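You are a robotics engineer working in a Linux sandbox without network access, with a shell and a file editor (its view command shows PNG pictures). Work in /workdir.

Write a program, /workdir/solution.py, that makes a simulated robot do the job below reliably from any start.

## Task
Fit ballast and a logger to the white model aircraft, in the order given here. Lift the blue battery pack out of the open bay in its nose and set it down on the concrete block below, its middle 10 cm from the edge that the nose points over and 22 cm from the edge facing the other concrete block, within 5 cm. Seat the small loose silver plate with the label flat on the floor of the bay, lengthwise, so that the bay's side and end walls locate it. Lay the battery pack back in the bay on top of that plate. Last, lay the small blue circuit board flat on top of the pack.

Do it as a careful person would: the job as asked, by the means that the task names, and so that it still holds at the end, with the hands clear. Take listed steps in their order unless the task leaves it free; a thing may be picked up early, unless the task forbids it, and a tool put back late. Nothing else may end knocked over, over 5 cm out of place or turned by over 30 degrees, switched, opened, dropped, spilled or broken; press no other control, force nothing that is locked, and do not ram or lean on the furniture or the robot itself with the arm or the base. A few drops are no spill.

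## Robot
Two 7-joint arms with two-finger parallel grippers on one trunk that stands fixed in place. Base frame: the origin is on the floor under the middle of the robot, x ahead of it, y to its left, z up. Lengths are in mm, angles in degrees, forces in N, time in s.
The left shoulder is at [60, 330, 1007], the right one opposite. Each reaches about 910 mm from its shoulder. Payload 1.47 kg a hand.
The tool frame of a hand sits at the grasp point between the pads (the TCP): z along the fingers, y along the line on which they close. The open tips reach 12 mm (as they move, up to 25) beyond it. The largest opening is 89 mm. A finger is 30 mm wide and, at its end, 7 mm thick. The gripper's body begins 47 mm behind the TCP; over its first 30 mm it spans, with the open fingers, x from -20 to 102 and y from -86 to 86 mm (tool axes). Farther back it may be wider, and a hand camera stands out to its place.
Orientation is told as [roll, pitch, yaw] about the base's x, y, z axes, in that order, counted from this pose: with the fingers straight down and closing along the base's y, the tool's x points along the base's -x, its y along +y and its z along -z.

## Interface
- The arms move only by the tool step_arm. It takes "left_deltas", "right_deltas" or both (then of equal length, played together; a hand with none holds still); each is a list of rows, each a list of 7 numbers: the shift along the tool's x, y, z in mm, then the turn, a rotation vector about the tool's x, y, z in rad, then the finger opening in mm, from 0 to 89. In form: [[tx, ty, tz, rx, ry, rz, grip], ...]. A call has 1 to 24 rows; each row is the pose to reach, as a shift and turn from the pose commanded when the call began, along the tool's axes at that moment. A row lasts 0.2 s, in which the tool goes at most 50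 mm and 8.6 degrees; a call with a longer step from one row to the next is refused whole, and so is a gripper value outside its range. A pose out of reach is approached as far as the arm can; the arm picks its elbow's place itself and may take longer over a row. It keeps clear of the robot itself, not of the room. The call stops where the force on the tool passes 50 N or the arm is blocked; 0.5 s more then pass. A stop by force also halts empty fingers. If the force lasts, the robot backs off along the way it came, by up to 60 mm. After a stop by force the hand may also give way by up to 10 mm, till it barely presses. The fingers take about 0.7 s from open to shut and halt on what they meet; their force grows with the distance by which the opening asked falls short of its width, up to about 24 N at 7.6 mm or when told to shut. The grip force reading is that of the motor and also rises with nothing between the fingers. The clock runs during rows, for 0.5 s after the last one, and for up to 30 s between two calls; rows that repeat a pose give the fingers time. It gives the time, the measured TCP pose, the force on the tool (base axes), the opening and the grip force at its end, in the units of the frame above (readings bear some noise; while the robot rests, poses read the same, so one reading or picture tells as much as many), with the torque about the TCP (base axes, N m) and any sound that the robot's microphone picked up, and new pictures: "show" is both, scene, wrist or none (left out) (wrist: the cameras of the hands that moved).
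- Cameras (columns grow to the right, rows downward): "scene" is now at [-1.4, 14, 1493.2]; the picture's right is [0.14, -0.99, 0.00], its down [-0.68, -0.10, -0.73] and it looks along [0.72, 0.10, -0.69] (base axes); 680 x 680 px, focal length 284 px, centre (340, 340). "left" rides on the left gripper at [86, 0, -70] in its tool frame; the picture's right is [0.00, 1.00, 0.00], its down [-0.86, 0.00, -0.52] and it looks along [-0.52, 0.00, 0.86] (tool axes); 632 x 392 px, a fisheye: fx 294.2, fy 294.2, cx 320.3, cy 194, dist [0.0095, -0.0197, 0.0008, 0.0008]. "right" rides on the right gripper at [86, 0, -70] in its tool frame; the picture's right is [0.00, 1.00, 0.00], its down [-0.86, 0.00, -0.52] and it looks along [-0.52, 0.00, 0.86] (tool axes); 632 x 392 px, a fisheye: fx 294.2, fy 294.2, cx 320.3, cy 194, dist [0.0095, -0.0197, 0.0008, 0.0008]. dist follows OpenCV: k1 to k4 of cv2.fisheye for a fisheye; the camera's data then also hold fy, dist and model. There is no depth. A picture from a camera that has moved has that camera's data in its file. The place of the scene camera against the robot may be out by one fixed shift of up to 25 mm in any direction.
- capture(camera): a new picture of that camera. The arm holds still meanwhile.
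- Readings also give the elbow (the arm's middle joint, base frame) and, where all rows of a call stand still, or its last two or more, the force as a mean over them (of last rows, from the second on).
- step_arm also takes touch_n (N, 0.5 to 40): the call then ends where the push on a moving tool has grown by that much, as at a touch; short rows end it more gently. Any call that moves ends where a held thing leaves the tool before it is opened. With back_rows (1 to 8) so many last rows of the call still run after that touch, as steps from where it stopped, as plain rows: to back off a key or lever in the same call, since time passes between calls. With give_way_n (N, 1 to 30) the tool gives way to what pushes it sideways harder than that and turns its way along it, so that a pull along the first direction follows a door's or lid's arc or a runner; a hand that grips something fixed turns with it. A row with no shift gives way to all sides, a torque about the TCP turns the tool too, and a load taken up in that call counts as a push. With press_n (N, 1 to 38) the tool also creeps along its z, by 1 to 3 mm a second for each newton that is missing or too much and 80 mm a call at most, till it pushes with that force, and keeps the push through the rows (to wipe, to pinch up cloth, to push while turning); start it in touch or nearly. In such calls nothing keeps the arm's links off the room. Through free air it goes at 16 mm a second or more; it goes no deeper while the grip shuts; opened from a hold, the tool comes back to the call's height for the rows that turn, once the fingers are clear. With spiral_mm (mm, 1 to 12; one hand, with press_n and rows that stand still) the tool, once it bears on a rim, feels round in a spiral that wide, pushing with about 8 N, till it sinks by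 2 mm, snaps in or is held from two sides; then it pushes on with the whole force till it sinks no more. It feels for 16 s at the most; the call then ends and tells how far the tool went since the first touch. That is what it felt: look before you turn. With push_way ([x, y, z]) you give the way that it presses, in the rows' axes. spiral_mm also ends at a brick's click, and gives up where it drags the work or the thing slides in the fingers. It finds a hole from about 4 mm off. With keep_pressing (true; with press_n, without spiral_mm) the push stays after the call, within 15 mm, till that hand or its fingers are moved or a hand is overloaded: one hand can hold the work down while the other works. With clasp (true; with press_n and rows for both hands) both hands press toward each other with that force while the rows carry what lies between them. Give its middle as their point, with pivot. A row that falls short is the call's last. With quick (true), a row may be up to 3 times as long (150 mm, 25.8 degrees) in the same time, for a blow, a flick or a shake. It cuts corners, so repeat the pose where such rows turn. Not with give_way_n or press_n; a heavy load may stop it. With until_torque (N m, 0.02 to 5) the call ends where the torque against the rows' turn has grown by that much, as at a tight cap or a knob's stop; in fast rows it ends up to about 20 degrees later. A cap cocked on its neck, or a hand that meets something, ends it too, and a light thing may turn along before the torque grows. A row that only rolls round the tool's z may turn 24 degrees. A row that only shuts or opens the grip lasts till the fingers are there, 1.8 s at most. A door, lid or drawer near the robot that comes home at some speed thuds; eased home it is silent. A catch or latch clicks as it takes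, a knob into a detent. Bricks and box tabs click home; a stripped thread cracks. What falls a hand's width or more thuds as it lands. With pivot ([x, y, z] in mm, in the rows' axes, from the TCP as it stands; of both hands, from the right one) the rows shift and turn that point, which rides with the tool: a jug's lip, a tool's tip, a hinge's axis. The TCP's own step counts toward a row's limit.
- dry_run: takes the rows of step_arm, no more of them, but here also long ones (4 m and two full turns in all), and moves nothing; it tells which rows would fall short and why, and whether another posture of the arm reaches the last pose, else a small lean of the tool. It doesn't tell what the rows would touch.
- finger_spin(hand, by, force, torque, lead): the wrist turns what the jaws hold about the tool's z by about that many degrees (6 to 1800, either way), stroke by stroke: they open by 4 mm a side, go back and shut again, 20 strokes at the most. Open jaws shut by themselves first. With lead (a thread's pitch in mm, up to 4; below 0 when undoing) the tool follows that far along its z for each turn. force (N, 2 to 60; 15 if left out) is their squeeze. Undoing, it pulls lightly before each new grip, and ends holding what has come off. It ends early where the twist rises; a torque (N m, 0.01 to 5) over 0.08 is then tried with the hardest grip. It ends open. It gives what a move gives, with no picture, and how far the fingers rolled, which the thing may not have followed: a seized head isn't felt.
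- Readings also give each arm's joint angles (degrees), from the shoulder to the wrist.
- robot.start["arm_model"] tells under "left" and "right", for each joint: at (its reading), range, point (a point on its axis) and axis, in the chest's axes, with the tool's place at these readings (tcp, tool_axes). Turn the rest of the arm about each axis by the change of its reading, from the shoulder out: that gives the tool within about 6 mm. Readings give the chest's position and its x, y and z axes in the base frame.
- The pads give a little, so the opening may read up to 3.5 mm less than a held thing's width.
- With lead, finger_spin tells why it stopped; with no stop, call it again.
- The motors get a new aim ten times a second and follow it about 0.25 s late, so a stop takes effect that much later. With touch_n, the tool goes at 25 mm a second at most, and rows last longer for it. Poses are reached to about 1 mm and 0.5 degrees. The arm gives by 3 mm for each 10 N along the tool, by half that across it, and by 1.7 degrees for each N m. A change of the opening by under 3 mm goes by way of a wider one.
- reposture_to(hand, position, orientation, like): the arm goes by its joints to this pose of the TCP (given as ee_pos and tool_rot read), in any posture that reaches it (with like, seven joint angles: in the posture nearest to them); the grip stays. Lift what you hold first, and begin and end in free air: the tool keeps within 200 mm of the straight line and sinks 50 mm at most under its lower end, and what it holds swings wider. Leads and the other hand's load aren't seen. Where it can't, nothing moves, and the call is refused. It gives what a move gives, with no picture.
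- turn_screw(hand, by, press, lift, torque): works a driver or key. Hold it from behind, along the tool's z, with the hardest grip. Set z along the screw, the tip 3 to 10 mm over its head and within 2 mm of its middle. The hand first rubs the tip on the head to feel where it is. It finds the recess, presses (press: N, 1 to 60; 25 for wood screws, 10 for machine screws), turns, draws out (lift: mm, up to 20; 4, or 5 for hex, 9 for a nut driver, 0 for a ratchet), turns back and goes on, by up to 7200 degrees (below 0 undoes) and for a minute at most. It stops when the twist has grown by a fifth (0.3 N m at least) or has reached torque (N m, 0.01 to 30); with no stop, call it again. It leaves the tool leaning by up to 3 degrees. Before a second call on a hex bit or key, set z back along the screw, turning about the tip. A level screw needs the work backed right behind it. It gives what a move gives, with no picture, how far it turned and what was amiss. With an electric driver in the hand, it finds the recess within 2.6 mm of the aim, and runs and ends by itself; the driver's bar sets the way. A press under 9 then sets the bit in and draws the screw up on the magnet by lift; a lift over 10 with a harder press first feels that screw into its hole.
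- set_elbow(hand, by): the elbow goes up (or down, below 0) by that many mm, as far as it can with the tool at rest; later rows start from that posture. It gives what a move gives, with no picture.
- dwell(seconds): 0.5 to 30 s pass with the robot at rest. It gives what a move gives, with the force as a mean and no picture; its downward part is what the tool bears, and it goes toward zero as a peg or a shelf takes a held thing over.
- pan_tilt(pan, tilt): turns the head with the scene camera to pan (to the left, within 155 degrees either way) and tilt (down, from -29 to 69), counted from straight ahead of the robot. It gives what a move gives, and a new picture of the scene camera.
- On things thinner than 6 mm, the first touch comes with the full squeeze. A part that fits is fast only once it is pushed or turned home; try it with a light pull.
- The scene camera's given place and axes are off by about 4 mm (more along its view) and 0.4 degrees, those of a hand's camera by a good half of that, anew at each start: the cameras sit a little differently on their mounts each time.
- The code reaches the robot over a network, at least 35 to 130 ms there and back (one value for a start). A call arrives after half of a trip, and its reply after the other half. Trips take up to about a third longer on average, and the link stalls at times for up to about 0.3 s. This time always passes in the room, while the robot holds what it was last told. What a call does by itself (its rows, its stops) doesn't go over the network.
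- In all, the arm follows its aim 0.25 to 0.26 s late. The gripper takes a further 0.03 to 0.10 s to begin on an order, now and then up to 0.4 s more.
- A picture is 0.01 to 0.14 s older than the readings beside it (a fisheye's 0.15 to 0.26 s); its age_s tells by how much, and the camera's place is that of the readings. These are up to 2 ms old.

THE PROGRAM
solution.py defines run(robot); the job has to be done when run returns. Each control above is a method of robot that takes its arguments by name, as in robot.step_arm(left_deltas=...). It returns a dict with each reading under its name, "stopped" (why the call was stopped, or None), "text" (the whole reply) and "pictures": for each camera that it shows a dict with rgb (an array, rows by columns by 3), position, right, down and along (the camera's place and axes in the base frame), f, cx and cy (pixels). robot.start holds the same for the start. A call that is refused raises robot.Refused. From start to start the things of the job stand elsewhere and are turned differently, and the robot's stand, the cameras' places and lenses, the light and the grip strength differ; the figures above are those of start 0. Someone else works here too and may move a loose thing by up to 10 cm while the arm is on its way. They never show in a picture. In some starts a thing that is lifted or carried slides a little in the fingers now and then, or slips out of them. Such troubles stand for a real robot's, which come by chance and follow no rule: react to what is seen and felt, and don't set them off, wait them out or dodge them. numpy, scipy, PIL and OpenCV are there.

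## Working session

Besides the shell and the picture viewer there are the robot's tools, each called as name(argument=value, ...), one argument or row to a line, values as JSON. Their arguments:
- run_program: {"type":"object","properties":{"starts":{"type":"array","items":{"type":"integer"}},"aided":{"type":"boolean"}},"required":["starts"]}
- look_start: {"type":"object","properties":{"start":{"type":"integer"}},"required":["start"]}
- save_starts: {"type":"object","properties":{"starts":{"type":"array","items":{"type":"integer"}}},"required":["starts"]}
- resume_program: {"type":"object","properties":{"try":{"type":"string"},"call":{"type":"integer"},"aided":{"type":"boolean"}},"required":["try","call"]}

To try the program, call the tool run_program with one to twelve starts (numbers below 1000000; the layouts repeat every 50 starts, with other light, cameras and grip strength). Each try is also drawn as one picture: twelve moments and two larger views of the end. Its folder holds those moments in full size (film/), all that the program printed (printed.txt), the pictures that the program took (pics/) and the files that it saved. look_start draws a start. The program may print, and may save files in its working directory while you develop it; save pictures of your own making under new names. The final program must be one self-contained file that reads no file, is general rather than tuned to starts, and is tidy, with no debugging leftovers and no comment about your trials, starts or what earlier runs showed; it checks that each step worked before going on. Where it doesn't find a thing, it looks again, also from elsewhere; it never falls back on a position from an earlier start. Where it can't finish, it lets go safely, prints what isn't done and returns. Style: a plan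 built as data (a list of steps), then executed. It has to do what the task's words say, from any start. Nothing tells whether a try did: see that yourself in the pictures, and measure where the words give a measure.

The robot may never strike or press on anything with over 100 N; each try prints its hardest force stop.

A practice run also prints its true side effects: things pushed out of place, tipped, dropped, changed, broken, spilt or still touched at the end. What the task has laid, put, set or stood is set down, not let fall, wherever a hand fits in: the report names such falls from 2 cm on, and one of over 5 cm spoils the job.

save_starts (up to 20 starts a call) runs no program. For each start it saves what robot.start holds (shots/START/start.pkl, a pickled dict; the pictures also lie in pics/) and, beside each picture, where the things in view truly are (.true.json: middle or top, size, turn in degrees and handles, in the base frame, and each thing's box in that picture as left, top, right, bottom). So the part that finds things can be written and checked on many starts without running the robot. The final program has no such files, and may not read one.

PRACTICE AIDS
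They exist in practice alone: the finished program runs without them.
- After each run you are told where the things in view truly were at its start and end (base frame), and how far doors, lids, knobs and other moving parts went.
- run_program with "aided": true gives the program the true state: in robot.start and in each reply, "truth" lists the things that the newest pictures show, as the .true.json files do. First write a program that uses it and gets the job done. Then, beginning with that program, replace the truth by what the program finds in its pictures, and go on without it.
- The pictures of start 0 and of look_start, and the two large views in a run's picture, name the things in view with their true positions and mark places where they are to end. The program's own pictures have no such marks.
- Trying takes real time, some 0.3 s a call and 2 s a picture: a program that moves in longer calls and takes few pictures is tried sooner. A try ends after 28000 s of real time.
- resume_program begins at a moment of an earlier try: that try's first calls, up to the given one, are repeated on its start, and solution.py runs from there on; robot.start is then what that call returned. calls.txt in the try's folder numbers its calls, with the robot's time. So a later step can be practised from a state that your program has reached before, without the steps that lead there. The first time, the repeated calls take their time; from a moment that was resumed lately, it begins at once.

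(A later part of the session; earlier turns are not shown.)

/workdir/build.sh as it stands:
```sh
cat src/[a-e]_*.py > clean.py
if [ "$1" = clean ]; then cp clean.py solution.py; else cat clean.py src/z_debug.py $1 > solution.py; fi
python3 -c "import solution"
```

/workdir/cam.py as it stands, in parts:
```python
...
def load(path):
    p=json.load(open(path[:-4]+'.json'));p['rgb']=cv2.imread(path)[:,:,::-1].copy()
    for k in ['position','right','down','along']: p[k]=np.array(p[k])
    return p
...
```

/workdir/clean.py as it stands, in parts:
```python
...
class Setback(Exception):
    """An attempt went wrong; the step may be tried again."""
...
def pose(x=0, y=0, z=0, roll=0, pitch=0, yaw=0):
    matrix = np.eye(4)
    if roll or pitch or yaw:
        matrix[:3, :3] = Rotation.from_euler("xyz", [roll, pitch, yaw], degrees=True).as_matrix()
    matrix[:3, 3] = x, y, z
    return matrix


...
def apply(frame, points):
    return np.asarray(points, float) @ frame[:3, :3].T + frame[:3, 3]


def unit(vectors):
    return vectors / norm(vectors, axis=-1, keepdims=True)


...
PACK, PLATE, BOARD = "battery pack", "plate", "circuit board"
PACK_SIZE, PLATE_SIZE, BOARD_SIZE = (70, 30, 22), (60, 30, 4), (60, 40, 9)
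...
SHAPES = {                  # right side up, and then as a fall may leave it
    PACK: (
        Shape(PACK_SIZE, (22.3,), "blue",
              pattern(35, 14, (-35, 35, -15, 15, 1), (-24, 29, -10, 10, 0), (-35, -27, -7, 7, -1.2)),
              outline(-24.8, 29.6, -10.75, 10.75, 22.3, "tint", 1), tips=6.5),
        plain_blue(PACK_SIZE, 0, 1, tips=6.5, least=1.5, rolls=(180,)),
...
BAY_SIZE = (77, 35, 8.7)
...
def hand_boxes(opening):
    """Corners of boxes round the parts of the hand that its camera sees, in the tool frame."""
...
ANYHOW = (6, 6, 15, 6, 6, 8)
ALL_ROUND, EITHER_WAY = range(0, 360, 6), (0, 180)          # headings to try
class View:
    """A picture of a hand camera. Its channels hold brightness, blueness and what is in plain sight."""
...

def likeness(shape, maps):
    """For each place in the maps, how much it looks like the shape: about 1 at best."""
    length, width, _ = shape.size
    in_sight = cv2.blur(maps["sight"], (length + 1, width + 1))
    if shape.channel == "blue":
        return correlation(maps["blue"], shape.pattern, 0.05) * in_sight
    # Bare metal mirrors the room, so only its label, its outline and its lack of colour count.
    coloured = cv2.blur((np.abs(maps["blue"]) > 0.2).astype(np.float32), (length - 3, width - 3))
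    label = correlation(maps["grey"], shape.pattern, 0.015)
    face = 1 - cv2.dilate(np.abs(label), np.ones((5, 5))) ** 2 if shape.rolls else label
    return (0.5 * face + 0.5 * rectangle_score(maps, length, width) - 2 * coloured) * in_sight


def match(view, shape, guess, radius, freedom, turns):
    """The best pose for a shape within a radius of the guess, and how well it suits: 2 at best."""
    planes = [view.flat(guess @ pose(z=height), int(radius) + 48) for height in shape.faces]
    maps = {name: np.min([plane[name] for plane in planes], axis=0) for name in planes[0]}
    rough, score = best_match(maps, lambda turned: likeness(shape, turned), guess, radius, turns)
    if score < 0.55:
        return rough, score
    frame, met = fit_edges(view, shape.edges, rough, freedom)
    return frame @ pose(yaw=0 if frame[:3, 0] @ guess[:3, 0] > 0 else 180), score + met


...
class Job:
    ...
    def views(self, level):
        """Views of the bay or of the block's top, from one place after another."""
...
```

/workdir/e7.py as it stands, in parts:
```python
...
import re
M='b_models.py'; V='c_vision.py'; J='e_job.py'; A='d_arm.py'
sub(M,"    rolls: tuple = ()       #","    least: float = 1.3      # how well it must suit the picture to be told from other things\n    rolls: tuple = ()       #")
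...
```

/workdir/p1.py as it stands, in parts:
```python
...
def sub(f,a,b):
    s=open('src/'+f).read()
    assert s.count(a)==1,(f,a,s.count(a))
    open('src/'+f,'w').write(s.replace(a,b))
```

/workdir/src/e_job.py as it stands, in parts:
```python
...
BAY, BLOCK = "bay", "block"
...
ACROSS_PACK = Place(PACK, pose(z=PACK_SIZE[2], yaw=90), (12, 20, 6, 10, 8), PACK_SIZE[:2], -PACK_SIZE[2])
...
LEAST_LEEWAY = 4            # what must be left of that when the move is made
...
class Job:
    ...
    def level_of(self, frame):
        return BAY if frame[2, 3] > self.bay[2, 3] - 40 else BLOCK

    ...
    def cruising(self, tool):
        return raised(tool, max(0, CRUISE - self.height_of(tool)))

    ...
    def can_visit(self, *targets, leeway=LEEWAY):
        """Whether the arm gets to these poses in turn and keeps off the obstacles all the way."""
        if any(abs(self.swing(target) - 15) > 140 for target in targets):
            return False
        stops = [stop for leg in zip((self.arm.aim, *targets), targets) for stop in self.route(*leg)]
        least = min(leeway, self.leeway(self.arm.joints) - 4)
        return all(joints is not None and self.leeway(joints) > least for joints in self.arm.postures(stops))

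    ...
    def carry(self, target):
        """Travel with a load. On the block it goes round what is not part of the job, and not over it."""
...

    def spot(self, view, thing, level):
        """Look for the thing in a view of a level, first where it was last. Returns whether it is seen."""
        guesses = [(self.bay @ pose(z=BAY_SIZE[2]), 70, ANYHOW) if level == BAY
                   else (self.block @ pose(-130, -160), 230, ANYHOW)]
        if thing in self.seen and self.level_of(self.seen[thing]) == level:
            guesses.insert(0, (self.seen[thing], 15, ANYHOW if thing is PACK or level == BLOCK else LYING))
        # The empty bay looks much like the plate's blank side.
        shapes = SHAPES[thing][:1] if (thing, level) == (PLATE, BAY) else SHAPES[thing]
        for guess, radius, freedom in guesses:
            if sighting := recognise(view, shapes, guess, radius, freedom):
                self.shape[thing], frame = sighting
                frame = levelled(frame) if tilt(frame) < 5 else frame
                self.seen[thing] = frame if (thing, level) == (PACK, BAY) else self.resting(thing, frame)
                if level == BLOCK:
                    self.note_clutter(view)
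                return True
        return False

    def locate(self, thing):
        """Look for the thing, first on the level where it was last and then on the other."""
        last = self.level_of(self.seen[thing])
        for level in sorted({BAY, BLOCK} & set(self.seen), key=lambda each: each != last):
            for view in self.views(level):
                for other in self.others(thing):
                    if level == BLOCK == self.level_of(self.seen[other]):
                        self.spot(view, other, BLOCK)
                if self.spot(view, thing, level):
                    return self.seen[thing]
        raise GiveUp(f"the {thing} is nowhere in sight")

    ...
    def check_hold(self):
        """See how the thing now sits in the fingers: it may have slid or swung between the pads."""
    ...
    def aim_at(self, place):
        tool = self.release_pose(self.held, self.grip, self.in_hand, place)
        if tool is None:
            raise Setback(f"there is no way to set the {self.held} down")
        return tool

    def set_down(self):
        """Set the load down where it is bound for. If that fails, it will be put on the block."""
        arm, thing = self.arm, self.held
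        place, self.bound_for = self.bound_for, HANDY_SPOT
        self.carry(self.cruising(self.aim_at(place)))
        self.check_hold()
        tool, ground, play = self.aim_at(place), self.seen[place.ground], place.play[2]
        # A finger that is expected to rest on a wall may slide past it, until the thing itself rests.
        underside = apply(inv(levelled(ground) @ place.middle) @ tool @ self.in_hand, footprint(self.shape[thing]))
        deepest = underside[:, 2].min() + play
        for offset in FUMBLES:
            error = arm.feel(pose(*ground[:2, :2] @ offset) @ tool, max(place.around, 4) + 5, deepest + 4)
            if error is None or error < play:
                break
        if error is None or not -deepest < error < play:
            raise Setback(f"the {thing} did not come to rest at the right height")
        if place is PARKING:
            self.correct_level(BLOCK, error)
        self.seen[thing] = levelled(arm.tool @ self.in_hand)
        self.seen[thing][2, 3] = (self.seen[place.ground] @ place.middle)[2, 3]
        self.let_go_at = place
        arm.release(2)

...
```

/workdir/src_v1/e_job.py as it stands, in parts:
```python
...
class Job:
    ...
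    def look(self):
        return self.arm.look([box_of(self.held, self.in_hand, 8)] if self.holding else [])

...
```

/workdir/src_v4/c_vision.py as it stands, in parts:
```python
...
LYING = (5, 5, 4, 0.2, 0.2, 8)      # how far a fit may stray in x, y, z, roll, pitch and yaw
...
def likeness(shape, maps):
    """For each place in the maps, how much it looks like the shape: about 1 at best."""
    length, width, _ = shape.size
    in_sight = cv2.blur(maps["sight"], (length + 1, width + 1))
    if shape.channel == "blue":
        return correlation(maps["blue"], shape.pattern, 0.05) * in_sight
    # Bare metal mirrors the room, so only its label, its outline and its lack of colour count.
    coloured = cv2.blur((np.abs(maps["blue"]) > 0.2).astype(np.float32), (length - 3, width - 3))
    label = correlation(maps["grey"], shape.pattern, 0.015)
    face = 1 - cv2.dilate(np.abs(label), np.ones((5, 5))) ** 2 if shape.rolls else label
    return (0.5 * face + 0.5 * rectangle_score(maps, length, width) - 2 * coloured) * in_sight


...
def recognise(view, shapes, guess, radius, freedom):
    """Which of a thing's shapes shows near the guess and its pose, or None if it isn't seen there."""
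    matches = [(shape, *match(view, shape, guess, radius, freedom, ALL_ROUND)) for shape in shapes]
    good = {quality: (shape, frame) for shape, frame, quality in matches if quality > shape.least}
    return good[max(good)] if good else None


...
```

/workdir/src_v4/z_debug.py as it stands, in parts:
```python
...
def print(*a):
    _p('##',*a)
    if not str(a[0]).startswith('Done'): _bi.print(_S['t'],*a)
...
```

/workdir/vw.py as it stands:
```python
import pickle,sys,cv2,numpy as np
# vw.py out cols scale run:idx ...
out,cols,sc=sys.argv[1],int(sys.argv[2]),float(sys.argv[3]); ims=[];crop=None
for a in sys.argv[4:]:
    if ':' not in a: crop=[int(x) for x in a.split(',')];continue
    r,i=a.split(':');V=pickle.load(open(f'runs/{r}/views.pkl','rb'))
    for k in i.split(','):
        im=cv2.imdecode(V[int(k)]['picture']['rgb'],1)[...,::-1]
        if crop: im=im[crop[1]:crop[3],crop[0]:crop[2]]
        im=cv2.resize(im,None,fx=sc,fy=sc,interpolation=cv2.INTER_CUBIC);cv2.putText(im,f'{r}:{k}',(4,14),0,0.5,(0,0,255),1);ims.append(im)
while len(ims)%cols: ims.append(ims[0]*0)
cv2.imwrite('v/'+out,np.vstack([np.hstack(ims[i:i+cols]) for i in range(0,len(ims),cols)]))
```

View /workdir/v/a.png

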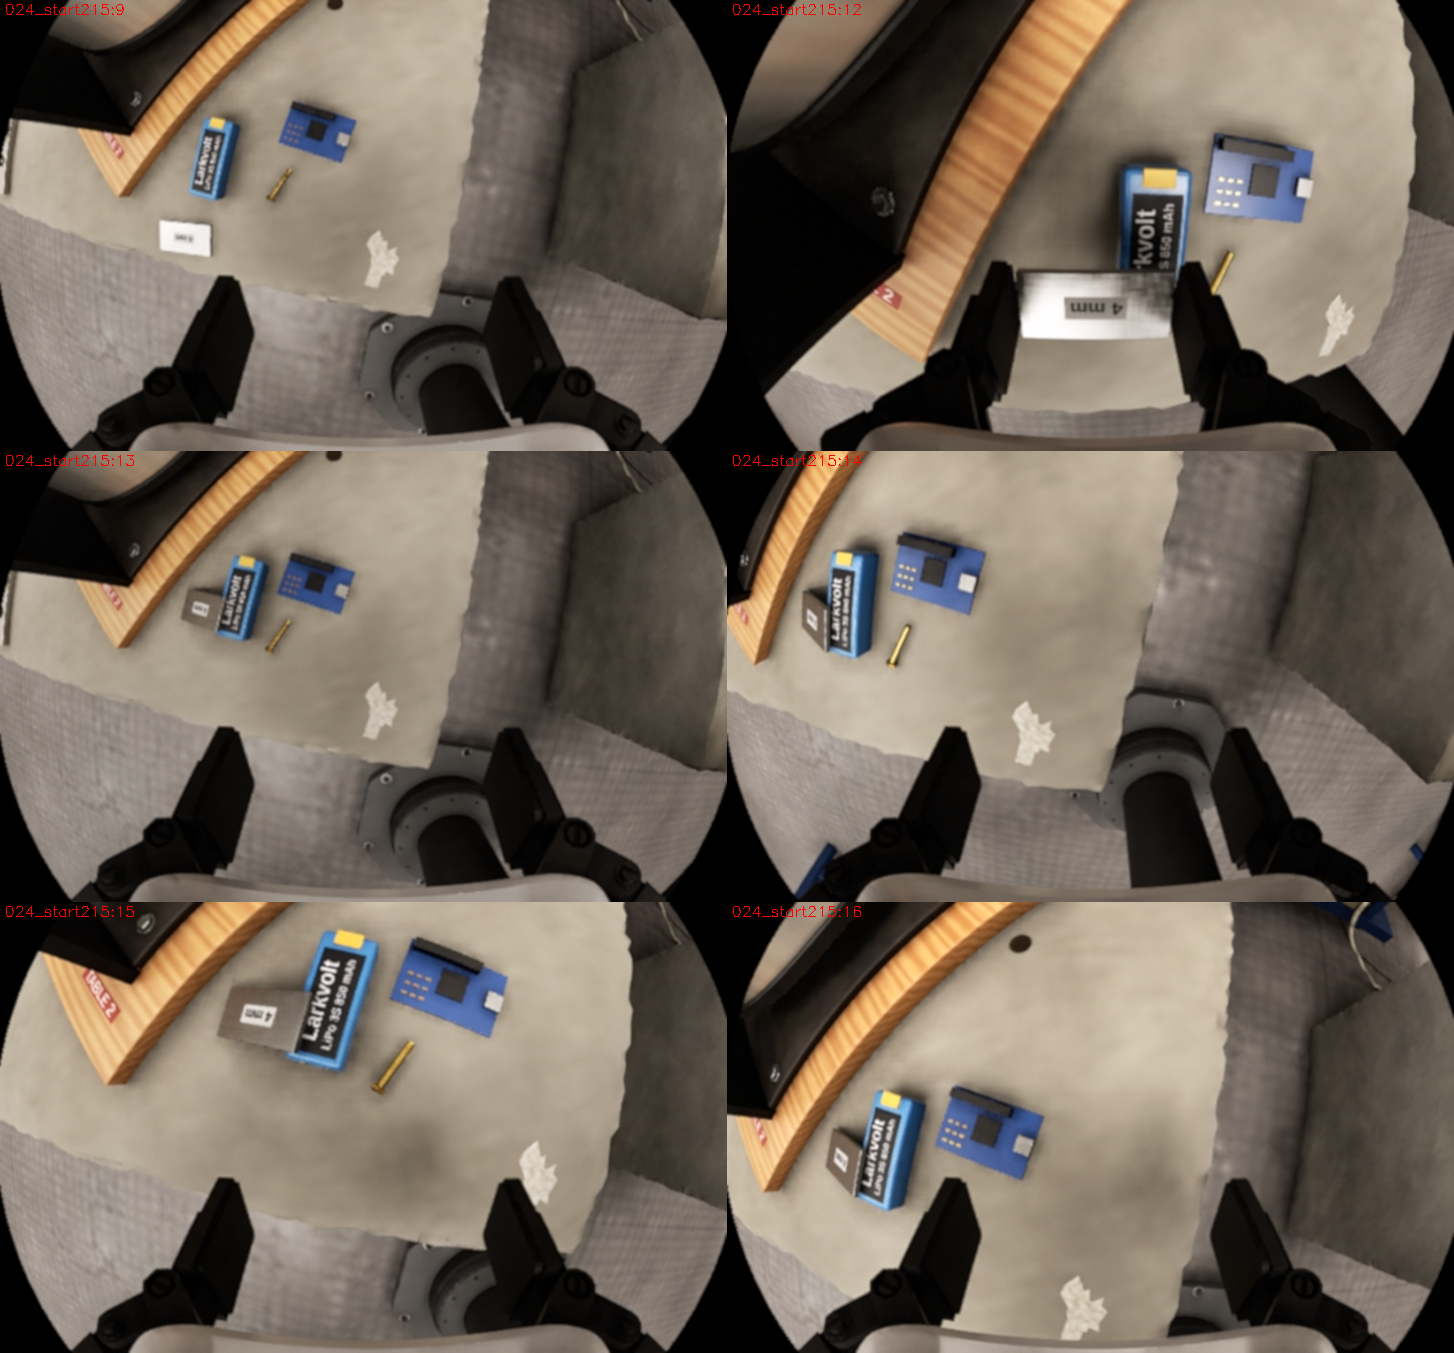

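```bash
cd /workdir && python3 vw.py a.png 2 1.0 024_start215:10,11 024_start216:14 024_start213:11; cat rs.py; sed -n 1,200p mock.py | cut -c1-220; ls shots | tr '\n' ' '
```

```text
# rs.py RUN firststep [laststep] : build solution.py that goes on from a resumed moment with the knowledge of that run
import sys,pickle,re,os,numpy as np,tt
from clean import *
run,first=sys.argv[1],int(sys.argv[2]); last=int(sys.argv[3]) if len(sys.argv)>3 else 99
st=int(run.split('start')[1]); S=tt.start(st)
V=pickle.load(open(f'runs/{run}/views.pkl','rb')); mount=inv(V[3]['tool'])@V[3]['camera']
bay=levelled(V[2]['finds'][0][-1]); bay=bay@pose(yaw=0 if bay[0,0]<0 else 180)
b=eval(re.search(r'block (\[.*?\])',open(f'runs/{run}/log.txt').read()).group(1)); b[2]=549
keep={k:v for k,v in S.items() if k not in('pictures','text','truth')}
keep['pictures']={s:{k:np.array(S['pictures'][s][k]).tolist() for k in('right','down','along','position')} for s in('left','right')}
os.system('sh build.sh')
open('solution.py','a').write(f'''
from numpy import array
def _run(robot):
    now=robot.start; robot.start={keep!r}
    job=Job(robot); a=job.arm; a.mount=array({mount.tolist()}); a.reading=now; a.aim=a.tool; a.opening=a.width
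    h=job.helper; h.reading=robot.step_arm(right_deltas=[[0,0,0,0,0,0,89]]); h.aim=h.tool
    job.seen={{BAY:array({bay.tolist()}),BLOCK:pose(*{b})}}
    for t in SHAPES: job.seen[t]=job.block@pose(-130,-160)
    if {first}>5: job.seen[PLATE]=job.bay
    if {first}>6: job.seen[PACK]=job.bay@pose(z=4)
    for title,action,*args in PLAN[{first}:{last}+1]:
        if not attempt(robot,action,job,*args): print('Not done',title); break
        print('Done',title)
''')
"""Offline kinematic mock: planner coverage without vision or physics."""
import sys,time,collections,numpy as np, clean as C, tt
from clean import *
WHY=collections.Counter(); LOG=[]
class World: pass
W=World()
def freesolve(a,j,t):
    for _ in range(60):
        tool,points,axes=a.chain(j)
        s,tu=difference(tool,t); miss=np.r_[tool[:3,:3]@s/300,tool[:3,:3]@tu]
        if norm(miss)<0.0005: return j
        J=np.vstack([np.cross(axes,tool[:3,3]-points).T/300,axes.T])
        c=J.T@np.linalg.solve(J@J.T+1e-4*np.eye(6),miss); j=j+np.degrees(c)*min(1,.1/abs(c).max())
    LOG.append('  !! out of reach'); return j
class Rob:
    class Refused(Exception): pass
    def __init__(s,st):
        s.start=tt.start(st); s.a=Arm(s,'left'); s.T=s.a.tool; s.j=s.a.joints; s.w=89; s.held=None; s.calls=0
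    def rd(s):
        r=dict(s.start); r['left_ee_pos']=s.T[:3,3].tolist(); r['left_tool_rot']=Rotation.from_matrix((s.T@FINGERS_DOWN)[:3,:3]).as_euler('xyz',degrees=True).tolist()
        r['left_joint angles']=s.j.tolist(); r['left_grip_width']=s.w; r['stopped']=None; r['left_elbow']=s.a.chain(s.j)[1][3]; return r
    def step_arm(s,left_deltas=None,right_deltas=None,**k):
        s.calls+=1
        if right_deltas:
            r=s.rd(); r['right_ee_pos']=RIGHT_REST[:3,3].tolist(); return r
        T0=s.T
        for row in left_deltas:
            s.T=advance(T0,row[:3],row[3:6]); s.j=freesolve(s.a,s.j,s.T)
            W.j4=min(W.j4,s.j[3])
            if BAY in W.job.seen: W.cl=min(W.cl,_cl(W.job,s.j))
        if s.held: W.at[s.held[0]]=s.T@s.held[1]
        g=left_deltas[-1][6]
        if g==0 and not s.held:
            s.w=0
            for th,f in W.at.items():
                L=inv(s.T)@f
                if th is W.target and norm(L[:2,3])<20 and abs(L[2,3])<40 and W.open: s.held=(th,L); s.w=W.sh[th].size[1] if abs(L[1,1])>.7 else W.sh[th].size[0]
        elif g>0:
            if s.held:
                th=s.held[0]; f=levelled(W.at[th]); z=f[2,3]
                f[2,3]=min((550,572,994,998,1020) if th is not PLATE else (550,572,994),key=lambda h:abs(h-z)); W.at[th]=f
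            s.held=None; s.w=g
        W.open=g>0
        return s.rd()
    def set_elbow(s,hand,by):
        k=freesolve(s.a,np.array(ELBOW_INWARD,float),s.T); s.j=freesolve(s.a,s.j+(k-s.j)*by/(by-30),s.T); return s.rd()
    def reposture_to(s,hand,position,orientation,like):
        s.T=pose(*position,*orientation)@FINGERS_DOWN; s.j=freesolve(s.a,np.array(like,float),s.T); return s.rd()
class V: channels={'sight':np.zeros(1)}
C.Arm.look=lambda s,*a,**k:V()
C.Arm.calibrate=lambda s:None
def feel(s,t,a,b,*x,**k):
    s.move(t); return 0 if b else None
C.Arm.feel=feel
def fnd(view,th,guess,radius,*a,**k):
    f=W.at[th]
    return f.copy() if norm((f-guess)[:2,3])<=radius and abs((f-guess)[2,3])<15 else None
C.find=lambda v,sh,*a,**k:fnd(v,[n for n in SHAPES if sh in SHAPES[n]][0],*a)
def rec(v,shs,*a):
    th=[n for n in SHAPES if shs[0] in SHAPES[n]][0]
    f=fnd(v,th,*a); return None if f is None else (W.sh[th],f)
C.recognise=rec
C.find_from_afar=lambda v,th:W.at[th].copy()
C.find_block=lambda v,l:W.block.copy()
def nc(s,v):
    y,x=np.mgrid[-GRID[0]:GRID[0]+1,-GRID[0]:GRID[0]+1]*GRID[1]
    P=np.stack([x,y,0*x],-1)
    ply=(y+198+(x+240)*.68<0)&(y+262+(x+240)*.68>0)&(x<-10)&(x>-330)
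    s.clutter=ply|(box_distance(apply(inv(W.bolt),P),(16,3,1))==0)
C.Job.note_clutter=nc
_cl=C.Job.leeway
_cv=C.Job.can_visit
def cv(s,*t,**k):
    r=_cv(s,*t,**k)
    if not r and VERB>1:
        why='swing'
        stops=[x for leg in zip((s.arm.aim,*t),t) for x in s.route(*leg)]; j=s.arm.joints
        for T in waypoints([s.arm.aim,*stops],50,15):
            j=freesolve(s.arm,j,T); c,rad=s.arm.spheres(j)
            d={n:(box_distance(apply(inv(s.bay@f),c),h)-rad) for n,(f,h) in OBSTACLES.items()}
            n=min(d,key=lambda n:d[n].min())
            if d[n].min()<LEEWAY or s.arm.joint_room(j)<LEEWAY: why=f'{n} {d[n].min():.0f} link {d[n].argmin()/5} at {np.round(T[:3,3])} sw {s.swing(T):.0f} {np.round(j)}'; break
        LOG.append(f'     no {len(t)} {why}')
    return r
C.Job.can_visit=cv
_cg=C.Job.choose_grip
def cg(s,th,*a,**k):
    W.target=th;t=time.process_time()
    try: g=_cg(s,th,*a,**k)
    finally: W.cpu=max(W.cpu,time.process_time()-t)
    q=g[0]; LOG.append(f"{th[:2]}({q.turn},{q.lean},{q.shift},{q.gap})>"+''.join(n[:6] for n,v in vars(C).items() if v is g[1])); return g
C.Job.choose_grip=cg
C.print=lambda *a: None if a[0].startswith('Done') else LOG.append('['+' '.join(map(str,a))[:50]+']')
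_in=C.Job.__init__
def ini(s,r): _in(s,r); W.job=s
C.Job.__init__=ini
def free(th,f):
    L=inv(W.block)@f; P=apply(L,footprint(W.sh[th]))
    if (P[:,:2]>-5).any() or (P[:,1]+190+(P[:,0]+240)*.68<0).any(): return False
    if box_distance(apply(inv(W.bolt),P),(16,3,9)).min()<6: return False
    return all(box_distance(apply(inv(g)@W.block,P),np.divide(W.sh[o].size,2)).min()>6 for o,g in W.at.items() if o is not th)
_hv=C.Job.hover
def hv(s,th,*a,**k):
    if W.shove is th and W.at[th][2,3]<560:
        W.shove=None
        for _ in range(100):
            an=W.rng.uniform(0,6.28);d=W.rng.uniform(50,100); f=pose(d*np.cos(an),d*np.sin(an))@W.at[th]
            if free(th,f): W.at[th]=f; LOG.append(f'shove{np.round((inv(W.block)@f)[:2,3])}'); break
    return _hv(s,th,*a,**k)
C.Job.hover=hv
def go(st,seed=0):
    T=tt.truth(st); LOG.clear(); W.rng=np.random.default_rng(st+1000*seed)
    b=T['aircraft battery bay']['top']; W.block=pose(b[0]-13,b[1]-46,550,yaw=134)@pose(100,220)
    W.sh={n:v[0] for n,v in SHAPES.items()}; W.bolt=pose(-97,-159,yaw=-25)
    W.at={PACK:pose(*b,yaw=146)}
    for n,th in(('shim',PLATE),('circuit board',BOARD)): W.at[th]=pose(*T[n]['centre'][:2],550,yaw=T[n]['yaw'])
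    W.j4=W.cl=999;W.cpu=0;W.target=None;W.open=True;W.shove=(PLATE,PACK,BOARD)[seed%3] if seed else None
    r=Rob(st); C.run(r)
    print('FAIL' if any('Not done' in l for l in LOG) else 'ok  ',st,seed,[int(x) for x in b[:2]],f'j4 {W.j4:.0f} cl {W.cl:.0f} cpu {W.cpu:.1f}',('\n' if VERB>1 else ' ').join(LOG if VERB>1 else list(dict.fromkeys(LOG)))
VERB=1
if __name__=='__main__':
    VERB=int(sys.argv[1])
    for seed in eval(sys.argv[3]) if len(sys.argv)>3 else [0]:
        for st in eval(sys.argv[2]): go(st,seed)
0 1 10 11 12 13 14 15 16 17 18 19 2 20 21 22 23 24 25 26 27 28 29 3 30 31 32 33 34 35 36 37 38 39 4 5 55 6 7 8 9 
```

View /workdir/v/a.png

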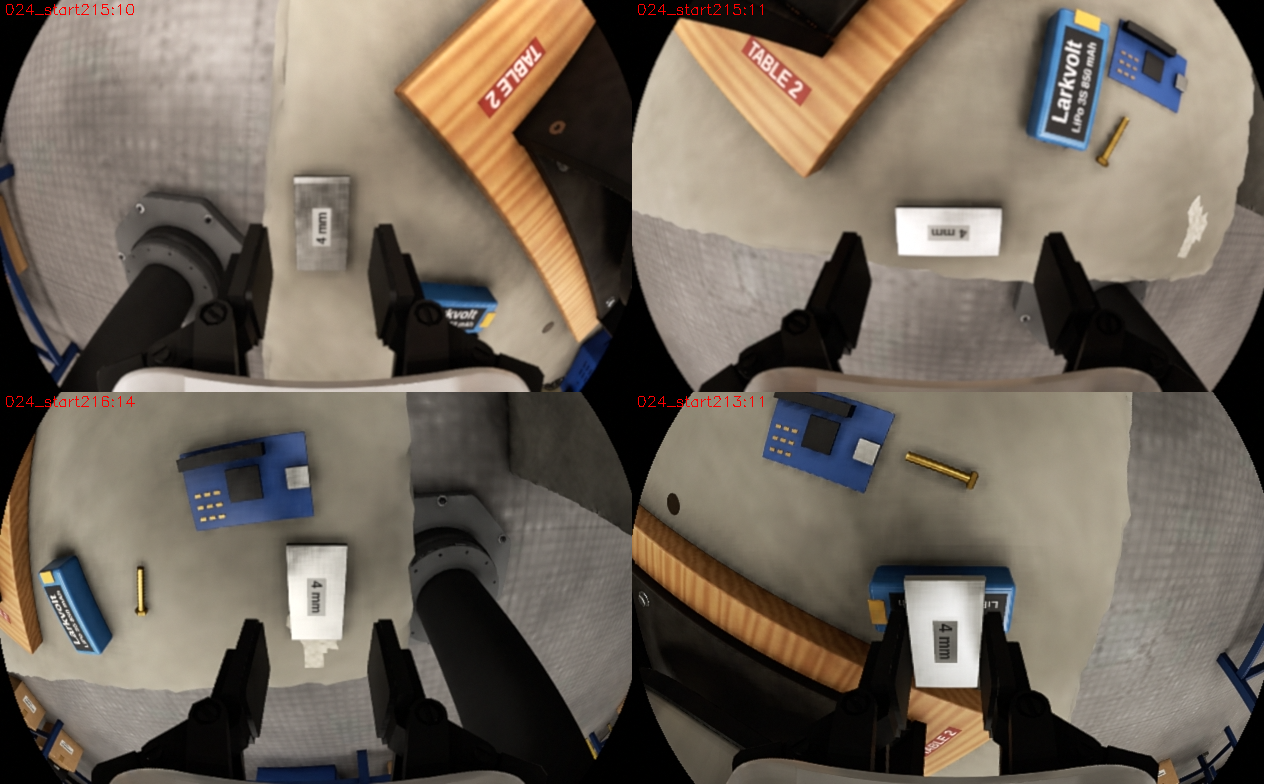

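```bash
cd /workdir && cat > t8.py <<'EOF'
import pickle,cv2,time,numpy as np
from clean import *
def sh(m): return None if m is None else [round(float(x),1) for x in np.r_[m[:3,3],Rotation.from_matrix(m[:3,:3]).as_euler('xyz',degrees=True)]]
def view(run,i):
    v=pickle.load(open(f'runs/{run}/views.pkl','rb'))[i]
    p=dict(v['picture']);p['rgb']=cv2.imdecode(p['rgb'],1)
    return View(p,v['camera'],[apply(v['tool'],b) for b in hand_boxes(v['width'])])
if __name__=='__main__':
  R='024_start215'
  for i in (9,10,11,12):
    f,q=match(view(R,i),SHAPES[PACK][0],pose(630,-9,548,yaw=131),110,ANYHOW,ALL_ROUND);print(i,sh(f),round(q,2))
  pack=pose(621,-38,549,yaw=130.7)
  for i in range(13,18):
    v=view(R,i);t=time.time();out=[]
    for turn,slope in product((0,90,180,270),(25,40)):
        g=pack@pose(yaw=turn)@pose(PACK_SIZE[turn%180>0]/2,0,PACK_SIZE[2],pitch=slope)@pose(15)
        for k,s in enumerate(SHAPES[PLATE]):
            f,q=match(v,s,g,40,ANYHOW,ALL_ROUND)
            if q>s.least-0.15: out.append((turn,slope,k,sh(f@pose(z=2)),round(q,2)))
    print(i,round(time.time()-t,1),*out,sep='\n   ')
EOF
python3 t8.py
```

```text
9 [629.5, -9.5, 544.2, 3.3, -0.5, 131.3] 1.82
10 [720.0, -70.1, 549.7, -1.1, 0.4, 103.8] 0.56
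11 [619.9, -39.4, 549.3, -0.1, 0.1, 130.3] 1.86
12 [619.5, -40.7, 548.1, 2.1, 2.2, 130.5] 1.3
13
   3.1
   (0, 25, 1, [620.2, -18.1, 578.3, 11.1, 7.8, -142.6], np.float64(1.65))
   (270, 25, 0, [634.8, -5.2, 565.8, -0.6, 25.0, 39.9], np.float64(1.8))
   (270, 40, 0, [642.8, 2.1, 557.0, 3.1, 38.0, 41.6], np.float64(1.33))
14
   3.2
   (270, 25, 0, [630.2, -16.4, 574.1, 1.5, 25.8, 41.0], np.float64(1.43))
   (270, 25, 1, [640.0, -10.2, 562.9, 12.3, 22.9, 56.7], np.float64(1.73))
15
   3.6
   (270, 25, 0, [634.5, -5.2, 566.0, 0.2, 25.9, 40.6], np.float64(1.76))
16
   3.4
   (270, 25, 0, [633.3, -8.8, 568.4, -0.3, 25.5, 40.2], np.float64(1.7))
   (270, 25, 1, [640.7, -9.5, 562.6, 12.5, 23.2, 56.4], np.float64(1.64))
17
   3.2
   (270, 25, 0, [632.3, -6.0, 573.9, -3.0, 26.3, 39.3], np.float64(1.35))
```

```bash
cd /workdir && grep -H "find .*#[12]" runs/0[12]*/log.txt | grep -v check_hold | sed -E 's/runs\///; s/\/log.txt: */ /; s/, /,/g; s/true.*ERR/ERR/' | cut -c1-170 | grep -v "battery pack" | tail -50
```

```text
014_start7 285.9 find locate15 v 15 plate#1 [529.3,-51.8,548.4,-0.7,0.4,-150.7] s 0.91 m 1.0 ERR [ 0.3  0.2 -5.6] [0.48,1.91]
014_start7 305.4 find locate15 v 18 plate#1 [529.5,-51.2,547.9,-8.0,1.6,-149.6] s 0.93 m 0.97 ERR [ 0.5  0.8 -6.1] [0.52,1.9]
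014_start7 312.3 find hover15 v 19 plate#1 [529.8,-51.6,551.9,-7.4,0.9,-150.3] s 0.95 m 0.97 ERR [ 0.8  0.4 -2.1] [1.36,1.92]
014_start7 327.0 find locate15 v 20 plate#1 [529.1,-51.8,548.1,-7.5,-0.5,-149.3] s 0.92 m 1.0 ERR [ 0.1  0.2 -5.9] [0.48,1.92]
014_start7 333.7 find hover15 v 21 plate#1 [529.8,-51.8,551.7,-7.0,0.5,-150.2] s 0.97 m 0.95 ERR [ 0.8  0.2 -2.3] [0.48,1.92]
015_start7 140.5 find locate230 v 0 plate#1 [515.3,-35.3,550.3,2.3,6.9,-137.8] s 0.99 m 0.97 ERR [ 0.3  0.7 -4.7] [1.01,1.96]
015_start7 156.2 find hover15 v 1 plate#1 [515.1,-35.7,553.3,-1.2,4.7,-137.7] s 0.99 m 0.99 ERR [ 0.1  0.3 -1.7] [0.5,1.98]
015_start7 167.1 find locate15 v 2 plate#1 [505.2,-27.8,547.0,2.7,4.0,-129.1] s 1.0 m 1.0 ERR [ 0.2  1.2 -5. ] [0.98,2.0]
015_start7 173.2 find hover15 v 3 plate#1 [505.5,-28.1,550.7,-0.1,-3.2,-129.0] s 0.98 m 0.99 ERR [ 0.5  0.9 -1.3] [0.5,1.97]
017_start36 57.7 find locate15 v 8 plate#1 [495.2,30.7,550.9,0.5,0.0,-153.8] s 0.82 m 1.0 [1.81,1.82]
017_start36 67.6 find hover15 v 10 plate#1 [494.3,30.6,550.0,-0.7,1.0,-153.9] s 0.87 m 1.0 [1.85,1.87]
017_start37 88.0 find locate15 v 12 plate#1 [619.3,64.0,574.8,-0.2,0.3,40.9] s 0.84 m 1.0 [1.79,1.84]
017_start60 21.1 find survey_block230 v 4 plate#1 [555.9,-101.7,549.8,-0.8,0.1,139.5] s 0.81 m 1.0 [1.78,1.81]
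017_start60 56.7 find locate15 v 8 plate#1 [556.2,-101.5,549.4,-0.8,0.3,139.6] s 0.82 m 1.0 [1.77,1.82]
020_start61 58.9 find locate15 v 8 plate#1 [471.7,-92.9,550.5,-2.0,-0.1,131.9] s 0.83 m 1.0 [1.82,1.83]
020_start68 79.0 find locate230 v 11 plate#1 [487.4,54.4,550.4,0.5,-0.8,-153.7] s 1.0 m 1.0 [1.22,2.0]
020_start68 86.7 find hover15 v 12 plate#1 [487.2,53.8,549.3,-0.0,-1.6,-154.1] s 0.96 m 0.86 [1.34,1.82]
020_start75 61.9 find locate15 v 9 plate#1 [560.9,-113.1,549.0,-1.9,1.9,116.1] s 0.82 m 1.0 [1.77,1.82]
021_start76 57.5 find locate15 v 8 plate#1 [463.4,-20.8,549.9,-0.8,-0.5,113.6] s 0.83 m 0.99 [1.8,1.82]
021_start76 60.6 find locate15 v 9 plate#1 [463.4,-20.9,550.5,-0.2,-0.2,113.6] s 0.82 m 1.0 [1.82,1.82]
021_start76 221.1 find locate15 v 26 circuit board#1 [544.8,-96.2,553.4,-0.2,0.2,99.6] s 0.91 m 1.0 [1.63,1.91]
021_start76 225.4 find hover15 v 27 circuit board#1 [544.2,-96.6,554.2,0.1,-0.7,99.6] s 0.88 m 1.0 [1.6,1.88]
021_start79 96.1 find locate15 v 12 plate#1 [617.8,66.9,573.9,0.4,0.3,41.1] s 0.82 m 1.0 [1.82,1.82]
021_start81 96.5 find locate15 v 12 plate#1 [620.3,70.8,575.0,-0.2,0.0,41.1] s 0.86 m 1.0 [1.77,1.86]
021_start82 20.4 find survey_block230 v 4 plate#1 [533.8,3.8,550.0,-1.0,-0.3,170.3] s 0.83 m 1.0 [1.79,1.83]
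021_start82 63.5 find locate15 v 9 plate#1 [533.6,3.7,549.9,-0.9,-0.8,170.3] s 0.82 m 1.0 [1.8,1.82]
021_start83 60.8 find locate15 v 8 plate#1 [492.2,-39.7,548.9,0.8,1.9,50.4] s 0.83 m 1.0 [1.78,1.83]
021_start83 64.0 find locate15 v 9 plate#1 [492.3,-39.4,549.2,1.6,0.9,50.8] s 0.84 m 1.0 [1.74,1.84]
022_start112 71.4 find locate15 v 9 plate#1 [577.4,-14.5,547.0,-2.2,-3.2,151.5] s 0.8 m 0.99 [1.79,1.79]
022_start115 22.0 find survey_block230 v 4 plate#1 [591.9,64.0,549.3,0.2,-0.9,51.1] s 0.84 m 1.0 [1.73,1.84]
022_start115 60.6 find locate15 v 8 plate#1 [591.3,62.9,550.5,-0.1,-0.5,51.0] s 0.84 m 1.0 [1.74,1.84]
022_start115 90.2 find locate15 v 12 plate#1 [619.1,-9.5,575.6,0.0,0.4,41.3] s 0.84 m 0.99 [1.77,1.83]
023_start160 101.6 find locate230 v 13 plate#1 [578.5,-92.7,547.6,5.7,1.4,128.8] s 0.99 m 1.0 [1.42,1.99]
023_start160 110.5 find hover15 v 14 plate#1 [578.3,-92.8,550.2,-0.5,2.4,129.3] s 0.94 m 0.91 [0.45,1.85]
023_start160 134.4 find locate15 v 16 plate#1 [559.7,-51.1,548.6,-5.3,-1.9,100.4] s 0.98 m 1.0 [1.55,1.98]
023_start160 139.4 find hover15 v 17 plate#1 [560.3,-50.9,549.8,-0.2,-1.4,100.3] s 1.0 m 1.0 [0.48,2.0]
023_start168 61.0 find locate15 v 8 plate#1 [504.8,26.5,551.7,2.4,1.1,-152.1] s 0.82 m 1.0 [1.82,1.82]
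023_start168 64.4 find locate15 v 9 plate#1 [504.5,26.6,551.0,1.4,-0.7,-152.1] s 0.84 m 0.99 [1.79,1.83]
023_start168 102.0 find locate15 v 13 plate#1 [658.8,101.6,576.9,-0.1,0.1,41.1] s 0.84 m 0.99 [1.76,1.83]
023_start173 62.1 find locate15 v 9 plate#1 [445.6,-70.9,551.5,-4.4,3.3,56.6] s 0.87 m 0.97 [1.83,1.84]
023_start175 59.6 find locate15 v 8 plate#1 [561.2,-113.5,549.1,-1.5,1.8,116.0] s 0.81 m 1.0 [1.81,1.81]
024_start153 115.6 find locate230 v 14 plate#1 [634.4,-127.5,547.2,1.5,-1.5,67.1] s 0.94 m 0.97 [1.07,1.91]
024_start153 122.8 find hover15 v 15 plate#1 [633.7,-127.5,550.6,-2.9,0.8,66.2] s 0.99 m 1.0 [1.36,1.99]
024_start153 147.1 find locate15 v 17 plate#1 [497.8,-43.6,547.2,0.7,-3.4,116.3] s 1.0 m 1.0 [0.54,2.0]
024_start153 151.5 find hover15 v 18 plate#1 [497.6,-43.4,549.6,0.2,-1.1,116.1] s 1.0 m 1.0 [0.54,2.0]
024_start181 125.9 find locate15 v 16 plate#1 [619.7,65.5,574.5,-0.9,0.3,26.0] s 0.83 m 1.0 [1.81,1.83]
024_start200 63.1 find locate15 v 9 plate#1 [490.7,-46.0,550.6,-6.4,0.5,46.5] s 0.83 m 1.0 [1.79,1.83]
024_start207 93.8 find locate15 v 12 plate#1 [582.3,30.5,575.8,-0.1,0.3,40.6] s 0.81 m 1.0 [1.74,1.81]
024_start215 59.9 find locate15 v 8 plate#1 [591.9,63.6,550.0,0.2,-0.4,51.0] s 0.81 m 1.0 [1.76,1.81]
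024_start215 63.3 find locate15 v 9 plate#1 [591.7,63.4,550.3,-0.3,-0.1,51.1] s 0.83 m 1.0 [1.76,1.83]
```

```bash
cd /workdir && grep -H "find .*pack#[12]" runs/0[12]*/log.txt | grep -v check_hold | awk '{print $(NF-2),$(NF-1),$NF}' | tr '\n' ' '; echo; cat marg.py | head -40
```

```text
[0.63, 1.77, 1.22] [0.22, 1.96, 1.08] [0.99, 1.45, 1.92] [0.18, 0.99, 1.58] [0.28, 1.22, 1.9] [0.97, 1.92, 1.85] [0.3, 1.72, 1.43] [1.01, 1.76, 1.94] [0.27, 1.12, 1.89] [0.22, 1.76, 1.92] [0.26, 1.15, 1.89] [0.17, 1.95, 1.37] [0.34, 1.83, 1.05] [1.0, 1.8, 1.94] [0.28, 1.36, 1.73] [0.26, 1.36, 1.96] [0.31, 1.21, 1.93] [0.24, 1.41, 1.96] [0.3, 1.44, 1.93] 
import glob,re,sys,collections,numpy as np
D=collections.defaultdict(list)
for f in sorted(sum((glob.glob(f'runs/{p}_start*/log.txt') for p in sys.argv[1:]),[])):
    n=f.split('/')[1].split('start')[1]; L=open(f).read()
    for m in re.finditer(r'calib \[.*?\] ([\d.]+)',L): D['calib'].append((float(m[1]),n))
    for m in re.finditer(r' block \[.*?\] ([\d.]+)',L): D['block'].append((float(m[1]),n))
    for m in re.finditer(r'find (\w+?)\d* v \d+ ([a-z ]+?)(#\d)? (\[.*?\]|None) s ([-\d.]+) m ([\d.]+|None)',L):
        if m[4]=='None':
            if m[1]=='check_hold': D['NONE hold '+m[2]].append((float(m[5]),n))
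            continue
        z=eval(m[4])[2]
        if not m[3]: D[f"{m[1]} {m[2]} {'bay' if z>900 else 'block'}"].append((round(float(m[5])+float(m[6]),2),n))
    for m in re.finditer(r'feel (\w+) (\[.*?\]) err ([-\d.]+)',L): D[f"feel {m[1]} {int(eval(m[2])[2]//100)}"].append((float(m[3]),n))
for k in sorted(D):
    v=sorted(D[k]); print(k,len(v),' '.join(f'{a}@{b}' for a,b in v[:4]),'| med',v[len(v)//2][0],*(['|',*[f'{a}@{b}' for a,b in v[-3:]]] if 'feel' in k else []))
```

```bash
cd /workdir && cat > t9.py <<'EOF'
import glob,re,pickle,clean as C
from t8 import *
src=open('clean.py').read()
def mk(k):
    s=src[src.index('def likeness'):src.index('def match(')].replace('np.ones((5, 5))',f'np.ones(({k}, {k}))'); d=dict(vars(C)); exec(s,d); return d['likeness']
L={k:mk(k) for k in (5,9,11,13)}
for f in sorted(glob.glob('runs/0[12]*/log.txt')):
    run=f.split('/')[1]
    for m in re.finditer(r'find (\w+) v (\d+) plate#1 (\[.*?\])',open(f).read()):
        if m[1]=='check_hold': continue
        p=eval(m[3]); v=view(run,int(m[2])); g=pose(p[0],p[1],572 if p[2]>565 else 550,yaw=p[5])
        out=[round(float(match(v,SHAPES[PLATE][0],g,15,ANYHOW,ALL_ROUND)[1]),2)]
        for k in L:
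            C.likeness=L[k]; out.append(round(float(C.match(v,SHAPES[PLATE][1],g,15,ANYHOW,ALL_ROUND)[1]),2))
        print(run[:3],run[9:],m[1][:3],out,end=' | ')
EOF
python3 t9.py
```

```text
014 7 loc [1.39, 1.97, 1.96, 1.95, 1.95] | 014 7 hov [0.54, 1.94, 1.94, 1.94, 1.94] | 014 7 loc [0.53, 1.92, 1.9, 1.9, 1.9] | 014 7 hov [1.31, 1.94, 1.93, 1.93, 1.92] | 014 7 loc [0.54, 1.99, 1.99, 1.99, 1.99] | 014 7 loc [0.55, 1.9, 1.89, 1.89, 1.89] | 014 7 loc [0.53, 1.93, 1.91, 1.91, 1.91] | 014 7 loc [0.54, 1.91, 1.89, 1.89, 1.89] | 014 7 loc [0.53, 1.92, 1.89, 1.89, 1.89] | 014 7 loc [0.5, 1.92, 1.91, 1.91, 1.91] | 014 7 loc [0.51, 1.91, 1.9, 1.9, 1.9] | 014 7 hov [0.55, 1.9, 1.89, 1.89, 1.89] | 014 7 loc [0.48, 1.92, 1.92, 1.9, 1.9] | 014 7 hov [0.48, 1.89, 1.86, 1.86, 1.85] | 015 7 loc [1.37, 1.97, 1.96, 1.96, 1.95] | 015 7 hov [0.5, 1.97, 1.97, 1.96, 1.96] | 015 7 loc [0.52, 2.0, 2.0, 2.0, 2.0] | 015 7 hov [0.5, 1.97, 1.96, 1.96, 1.96] | 017 36 loc [1.82, 1.44, 1.77, 1.05, 1.1] | 017 36 hov [1.85, 1.88, 1.7, 1.8, 1.79] | 017 37 loc [1.81, 1.36, 1.1, 1.08, 1.18] | 017 60 sur [1.77, 1.81, 1.81, 1.81, 1.78] | 017 60 loc [1.76, 1.82, 1.27, 1.06, 1.75] | 020 61 loc [1.83, 1.83, 1.12, 1.02, 1.07] | 020 68 loc [1.36, 2.0, 2.0, 2.0, 1.99] | 020 68 hov [1.33, 1.79, 1.78, 1.78, 1.78] | 020 75 loc [1.77, 1.42, 1.21, 1.77, 1.76] | 021 76 loc [1.82, 1.5, 1.26, 1.19, 1.11] | 021 76 loc [1.82, 1.55, 1.18, 1.18, 1.09] | 021 79 loc [1.81, 1.27, 1.19, 1.2, 1.2] | 021 81 loc [1.78, 1.21, 1.11, 1.29, 1.29] | 021 82 sur [1.8, 1.83, 1.78, 1.76, 1.75] | 021 82 loc [1.81, 1.82, 1.78, 1.77, 1.76] | 021 83 loc [1.78, 1.83, 1.78, 1.66, 1.06] | 021 83 loc [1.74, 1.84, 1.34, 1.13, 1.19] | 022 112 loc [1.81, 1.56, 1.76, 1.75, 1.73] | 022 115 sur [1.75, 1.84, 1.79, 1.79, 1.79] | 022 115 loc [1.75, 1.51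, 1.27, 1.26, 1.11] | 022 115 loc [1.76, 1.82, 1.78, 1.78, 1.78] | 023 160 loc [1.43, 1.99, 1.99, 1.98, 1.97] | 023 160 hov [0.5, 1.86, 1.86, 1.86, 1.86] | 023 160 loc [1.55, 1.98, 1.97, 1.95, 1.95] | 023 160 hov [0.48, 2.0, 2.0, 1.99, 1.99] | 023 168 loc [1.82, 1.81, 1.21, 1.2, 1.19] | 023 168 loc [1.79, 1.84, 1.24, 1.22, 1.19] | 023 168 loc [1.75, 1.84, 1.16, 1.21, 1.13] | 023 173 loc [1.84, 1.84, 1.16, 1.14, 1.12] | 023 175 loc [1.8, 1.45, 1.75, 1.75, 1.74] | 024 153 loc [0.5, 1.93, 1.93, 1.93, 1.93] | 024 153 hov [1.37, 1.98, 1.97, 1.96, 1.95] | 024 153 loc [0.54, 2.0, 1.99, 1.98, 1.98] | 024 153 hov [0.54, 2.0, 2.0, 2.0, 2.0] | 024 181 loc [1.82, 1.49, 1.28, 1.28, 1.27] | 024 200 loc [1.82, 1.78, 1.16, 1.16, 1.14] | 024 207 loc [1.76, 1.82, 1.08, 1.78, 1.77] | 024 215 loc [1.77, 1.83, 0.96, 1.78, 1.78] | 024 215 loc [1.76, 1.82, 1.78, 1.78, 1.78] | 
```

```bash
cd /workdir && cat > e1.py <<'EOF'
from p1 import sub
sub('c_vision.py','''    face = 1 - cv2.dilate(np.abs(label), np.ones((5, 5))) ** 2 if shape.rolls else label
''','''    face = 1 - 4 * cv2.dilate(np.abs(label), np.ones((9, 9))) ** 3 if shape.rolls else label
''')
sub('e_job.py','''    def spot(self, view, thing, level):
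        """Look for the thing in a view of a level, first where it was last. Returns whether it is seen."""
        guesses = [(self.bay @ pose(z=BAY_SIZE[2]), 70, ANYHOW) if level == BAY
                   else (self.block @ pose(-130, -160), 230, ANYHOW)]
        if thing in self.seen and self.level_of(self.seen[thing]) == level:
            guesses.insert(0, (self.seen[thing], 15, ANYHOW if thing is PACK or level == BLOCK else LYING))
        # The empty bay looks much like the plate's blank side.
        shapes = SHAPES[thing][:1] if (thing, level) == (PLATE, BAY) else SHAPES[thing]
        for guess, radius, freedom in guesses:
            if sighting := recognise(view, shapes, guess, radius, freedom):
''','''    def is_on(self, thing, level):
        return thing in self.seen and self.level_of(self.seen[thing]) == level

    def guesses(self, thing, level):
        """Where to look for a thing: where it was last, all over the level, and leaning on the pack."""
        if self.is_on(thing, level):
            yield self.seen[thing], 15, ANYHOW if thing is PACK or level == BLOCK else LYING
        if level == BAY:
            yield self.bay @ pose(z=BAY_SIZE[2]), 70, ANYHOW
        else:
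            yield self.block @ pose(-130, -160), 230, ANYHOW
        if thing is not PACK and self.is_on(PACK, level):
            for slope, side in product((25, 38), range(4)):
                rim = pose(yaw=90 * side) @ pose(PACK_SIZE[side % 2] / 2, 0, PACK_SIZE[2], pitch=slope)
                yield self.seen[PACK] @ rim @ pose(15), 35, ANYHOW

    def spot(self, view, thing, level):
        """Look for the thing in a view of a level. Returns whether it is seen."""
        # The empty bay looks much like the plate's blank side.
        shapes = SHAPES[thing][:1] if (thing, level) == (PLATE, BAY) else SHAPES[thing]
        for guess in self.guesses(thing, level):
            if sighting := recognise(view, shapes, *guess):
''')
sub('e_job.py','''                    if level == BLOCK == self.level_of(self.seen[other]):
''','''                    if level == BLOCK and self.is_on(other, BLOCK):
''')
sub('e_job.py','''    def set_down(self):
''','''    def check_support(self, place):
        """A thing that is to bear the load may have been moved; see it from where the load hides nothing."""
        over = self.cruising(self.aim_at(place))
        beside = pose(*-50 * unit(over[:2, 0])) @ over
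        if self.can_visit(beside, leeway=2 * LEAST_LEEWAY):
            self.carry(beside)
            if not self.spot(self.arm.look(), place.ground, BLOCK) or self.shape[place.ground].rolls:
                raise Setback(f"the {place.ground} is not there to bear the {self.held}")

    def set_down(self):
''')
sub('e_job.py','''        self.carry(self.cruising(self.aim_at(place)))
        self.check_hold()
''','''        if place is ACROSS_PACK:
            self.check_support(place)
        self.carry(self.cruising(self.aim_at(place)))
        self.check_hold()
''')
EOF
python3 e1.py && sh build.sh && awk 'length>115{print FILENAME": "FNR": "length}' src/[a-e]_*.py; sed -i 's/for k in (5,9,11,13)/for k in (5,)/' t9.py; python3 t9.py
```

```text
014 7 loc [1.39, 1.96] | 014 7 hov [0.54, 1.94] | 014 7 loc [0.53, 1.9] | 014 7 hov [1.31, 1.94] | 014 7 loc [0.54, 2.0] | 014 7 loc [0.55, 1.87] | 014 7 loc [0.53, 1.9] | 014 7 loc [0.54, 1.87] | 014 7 loc [0.53, 1.87] | 014 7 loc [0.5, 1.91] | 014 7 loc [0.51, 1.9] | 014 7 hov [0.55, 1.89] | 014 7 loc [0.48, 1.9] | 014 7 hov [0.48, 1.85] | 015 7 loc [1.37, 1.97] | 015 7 hov [0.5, 1.97] | 015 7 loc [0.52, 2.0] | 015 7 hov [0.5, 1.96] | 017 36 loc [1.82, 1.06] | 017 36 hov [1.85, 1.15] | 017 37 loc [1.81, 1.1] | 017 60 sur [1.77, 1.06] | 017 60 loc [1.76, 1.03] | 020 61 loc [1.83, 1.07] | 020 68 loc [1.36, 2.0] | 020 68 hov [1.33, 1.78] | 020 75 loc [1.77, 1.21] | 021 76 loc [1.82, 1.26] | 021 76 loc [1.82, 1.12] | 021 79 loc [1.81, 1.2] | 021 81 loc [1.78, 1.12] | 021 82 sur [1.8, 1.76] | 021 82 loc [1.81, 1.76] | 021 83 loc [1.78, 1.66] | 021 83 loc [1.74, 1.33] | 022 112 loc [1.81, 1.07] | 022 115 sur [1.75, 1.21] | 022 115 loc [1.75, 1.26] | 022 115 loc [1.76, 1.11] | 023 160 loc [1.43, 1.99] | 023 160 hov [0.5, 1.85] | 023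 160 loc [1.55, 1.98] | 023 160 hov [0.48, 2.0] | 023 168 loc [1.82, 1.21] | 023 168 loc [1.79, 1.24] | 023 168 loc [1.75, 1.17] | 023 173 loc [1.84, 1.34] | 023 175 loc [1.8, 1.08] | 024 153 loc [0.5, 1.93] | 024 153 hov [1.37, 1.98] | 024 153 loc [0.54, 1.99] | 024 153 hov [0.54, 2.0] | 024 181 loc [1.82, 1.28] | 024 200 loc [1.82, 1.16] | 024 207 loc [1.76, 1.08] | 024 215 loc [1.77, 0.96] | 024 215 loc [1.76, 0.94] | 
```

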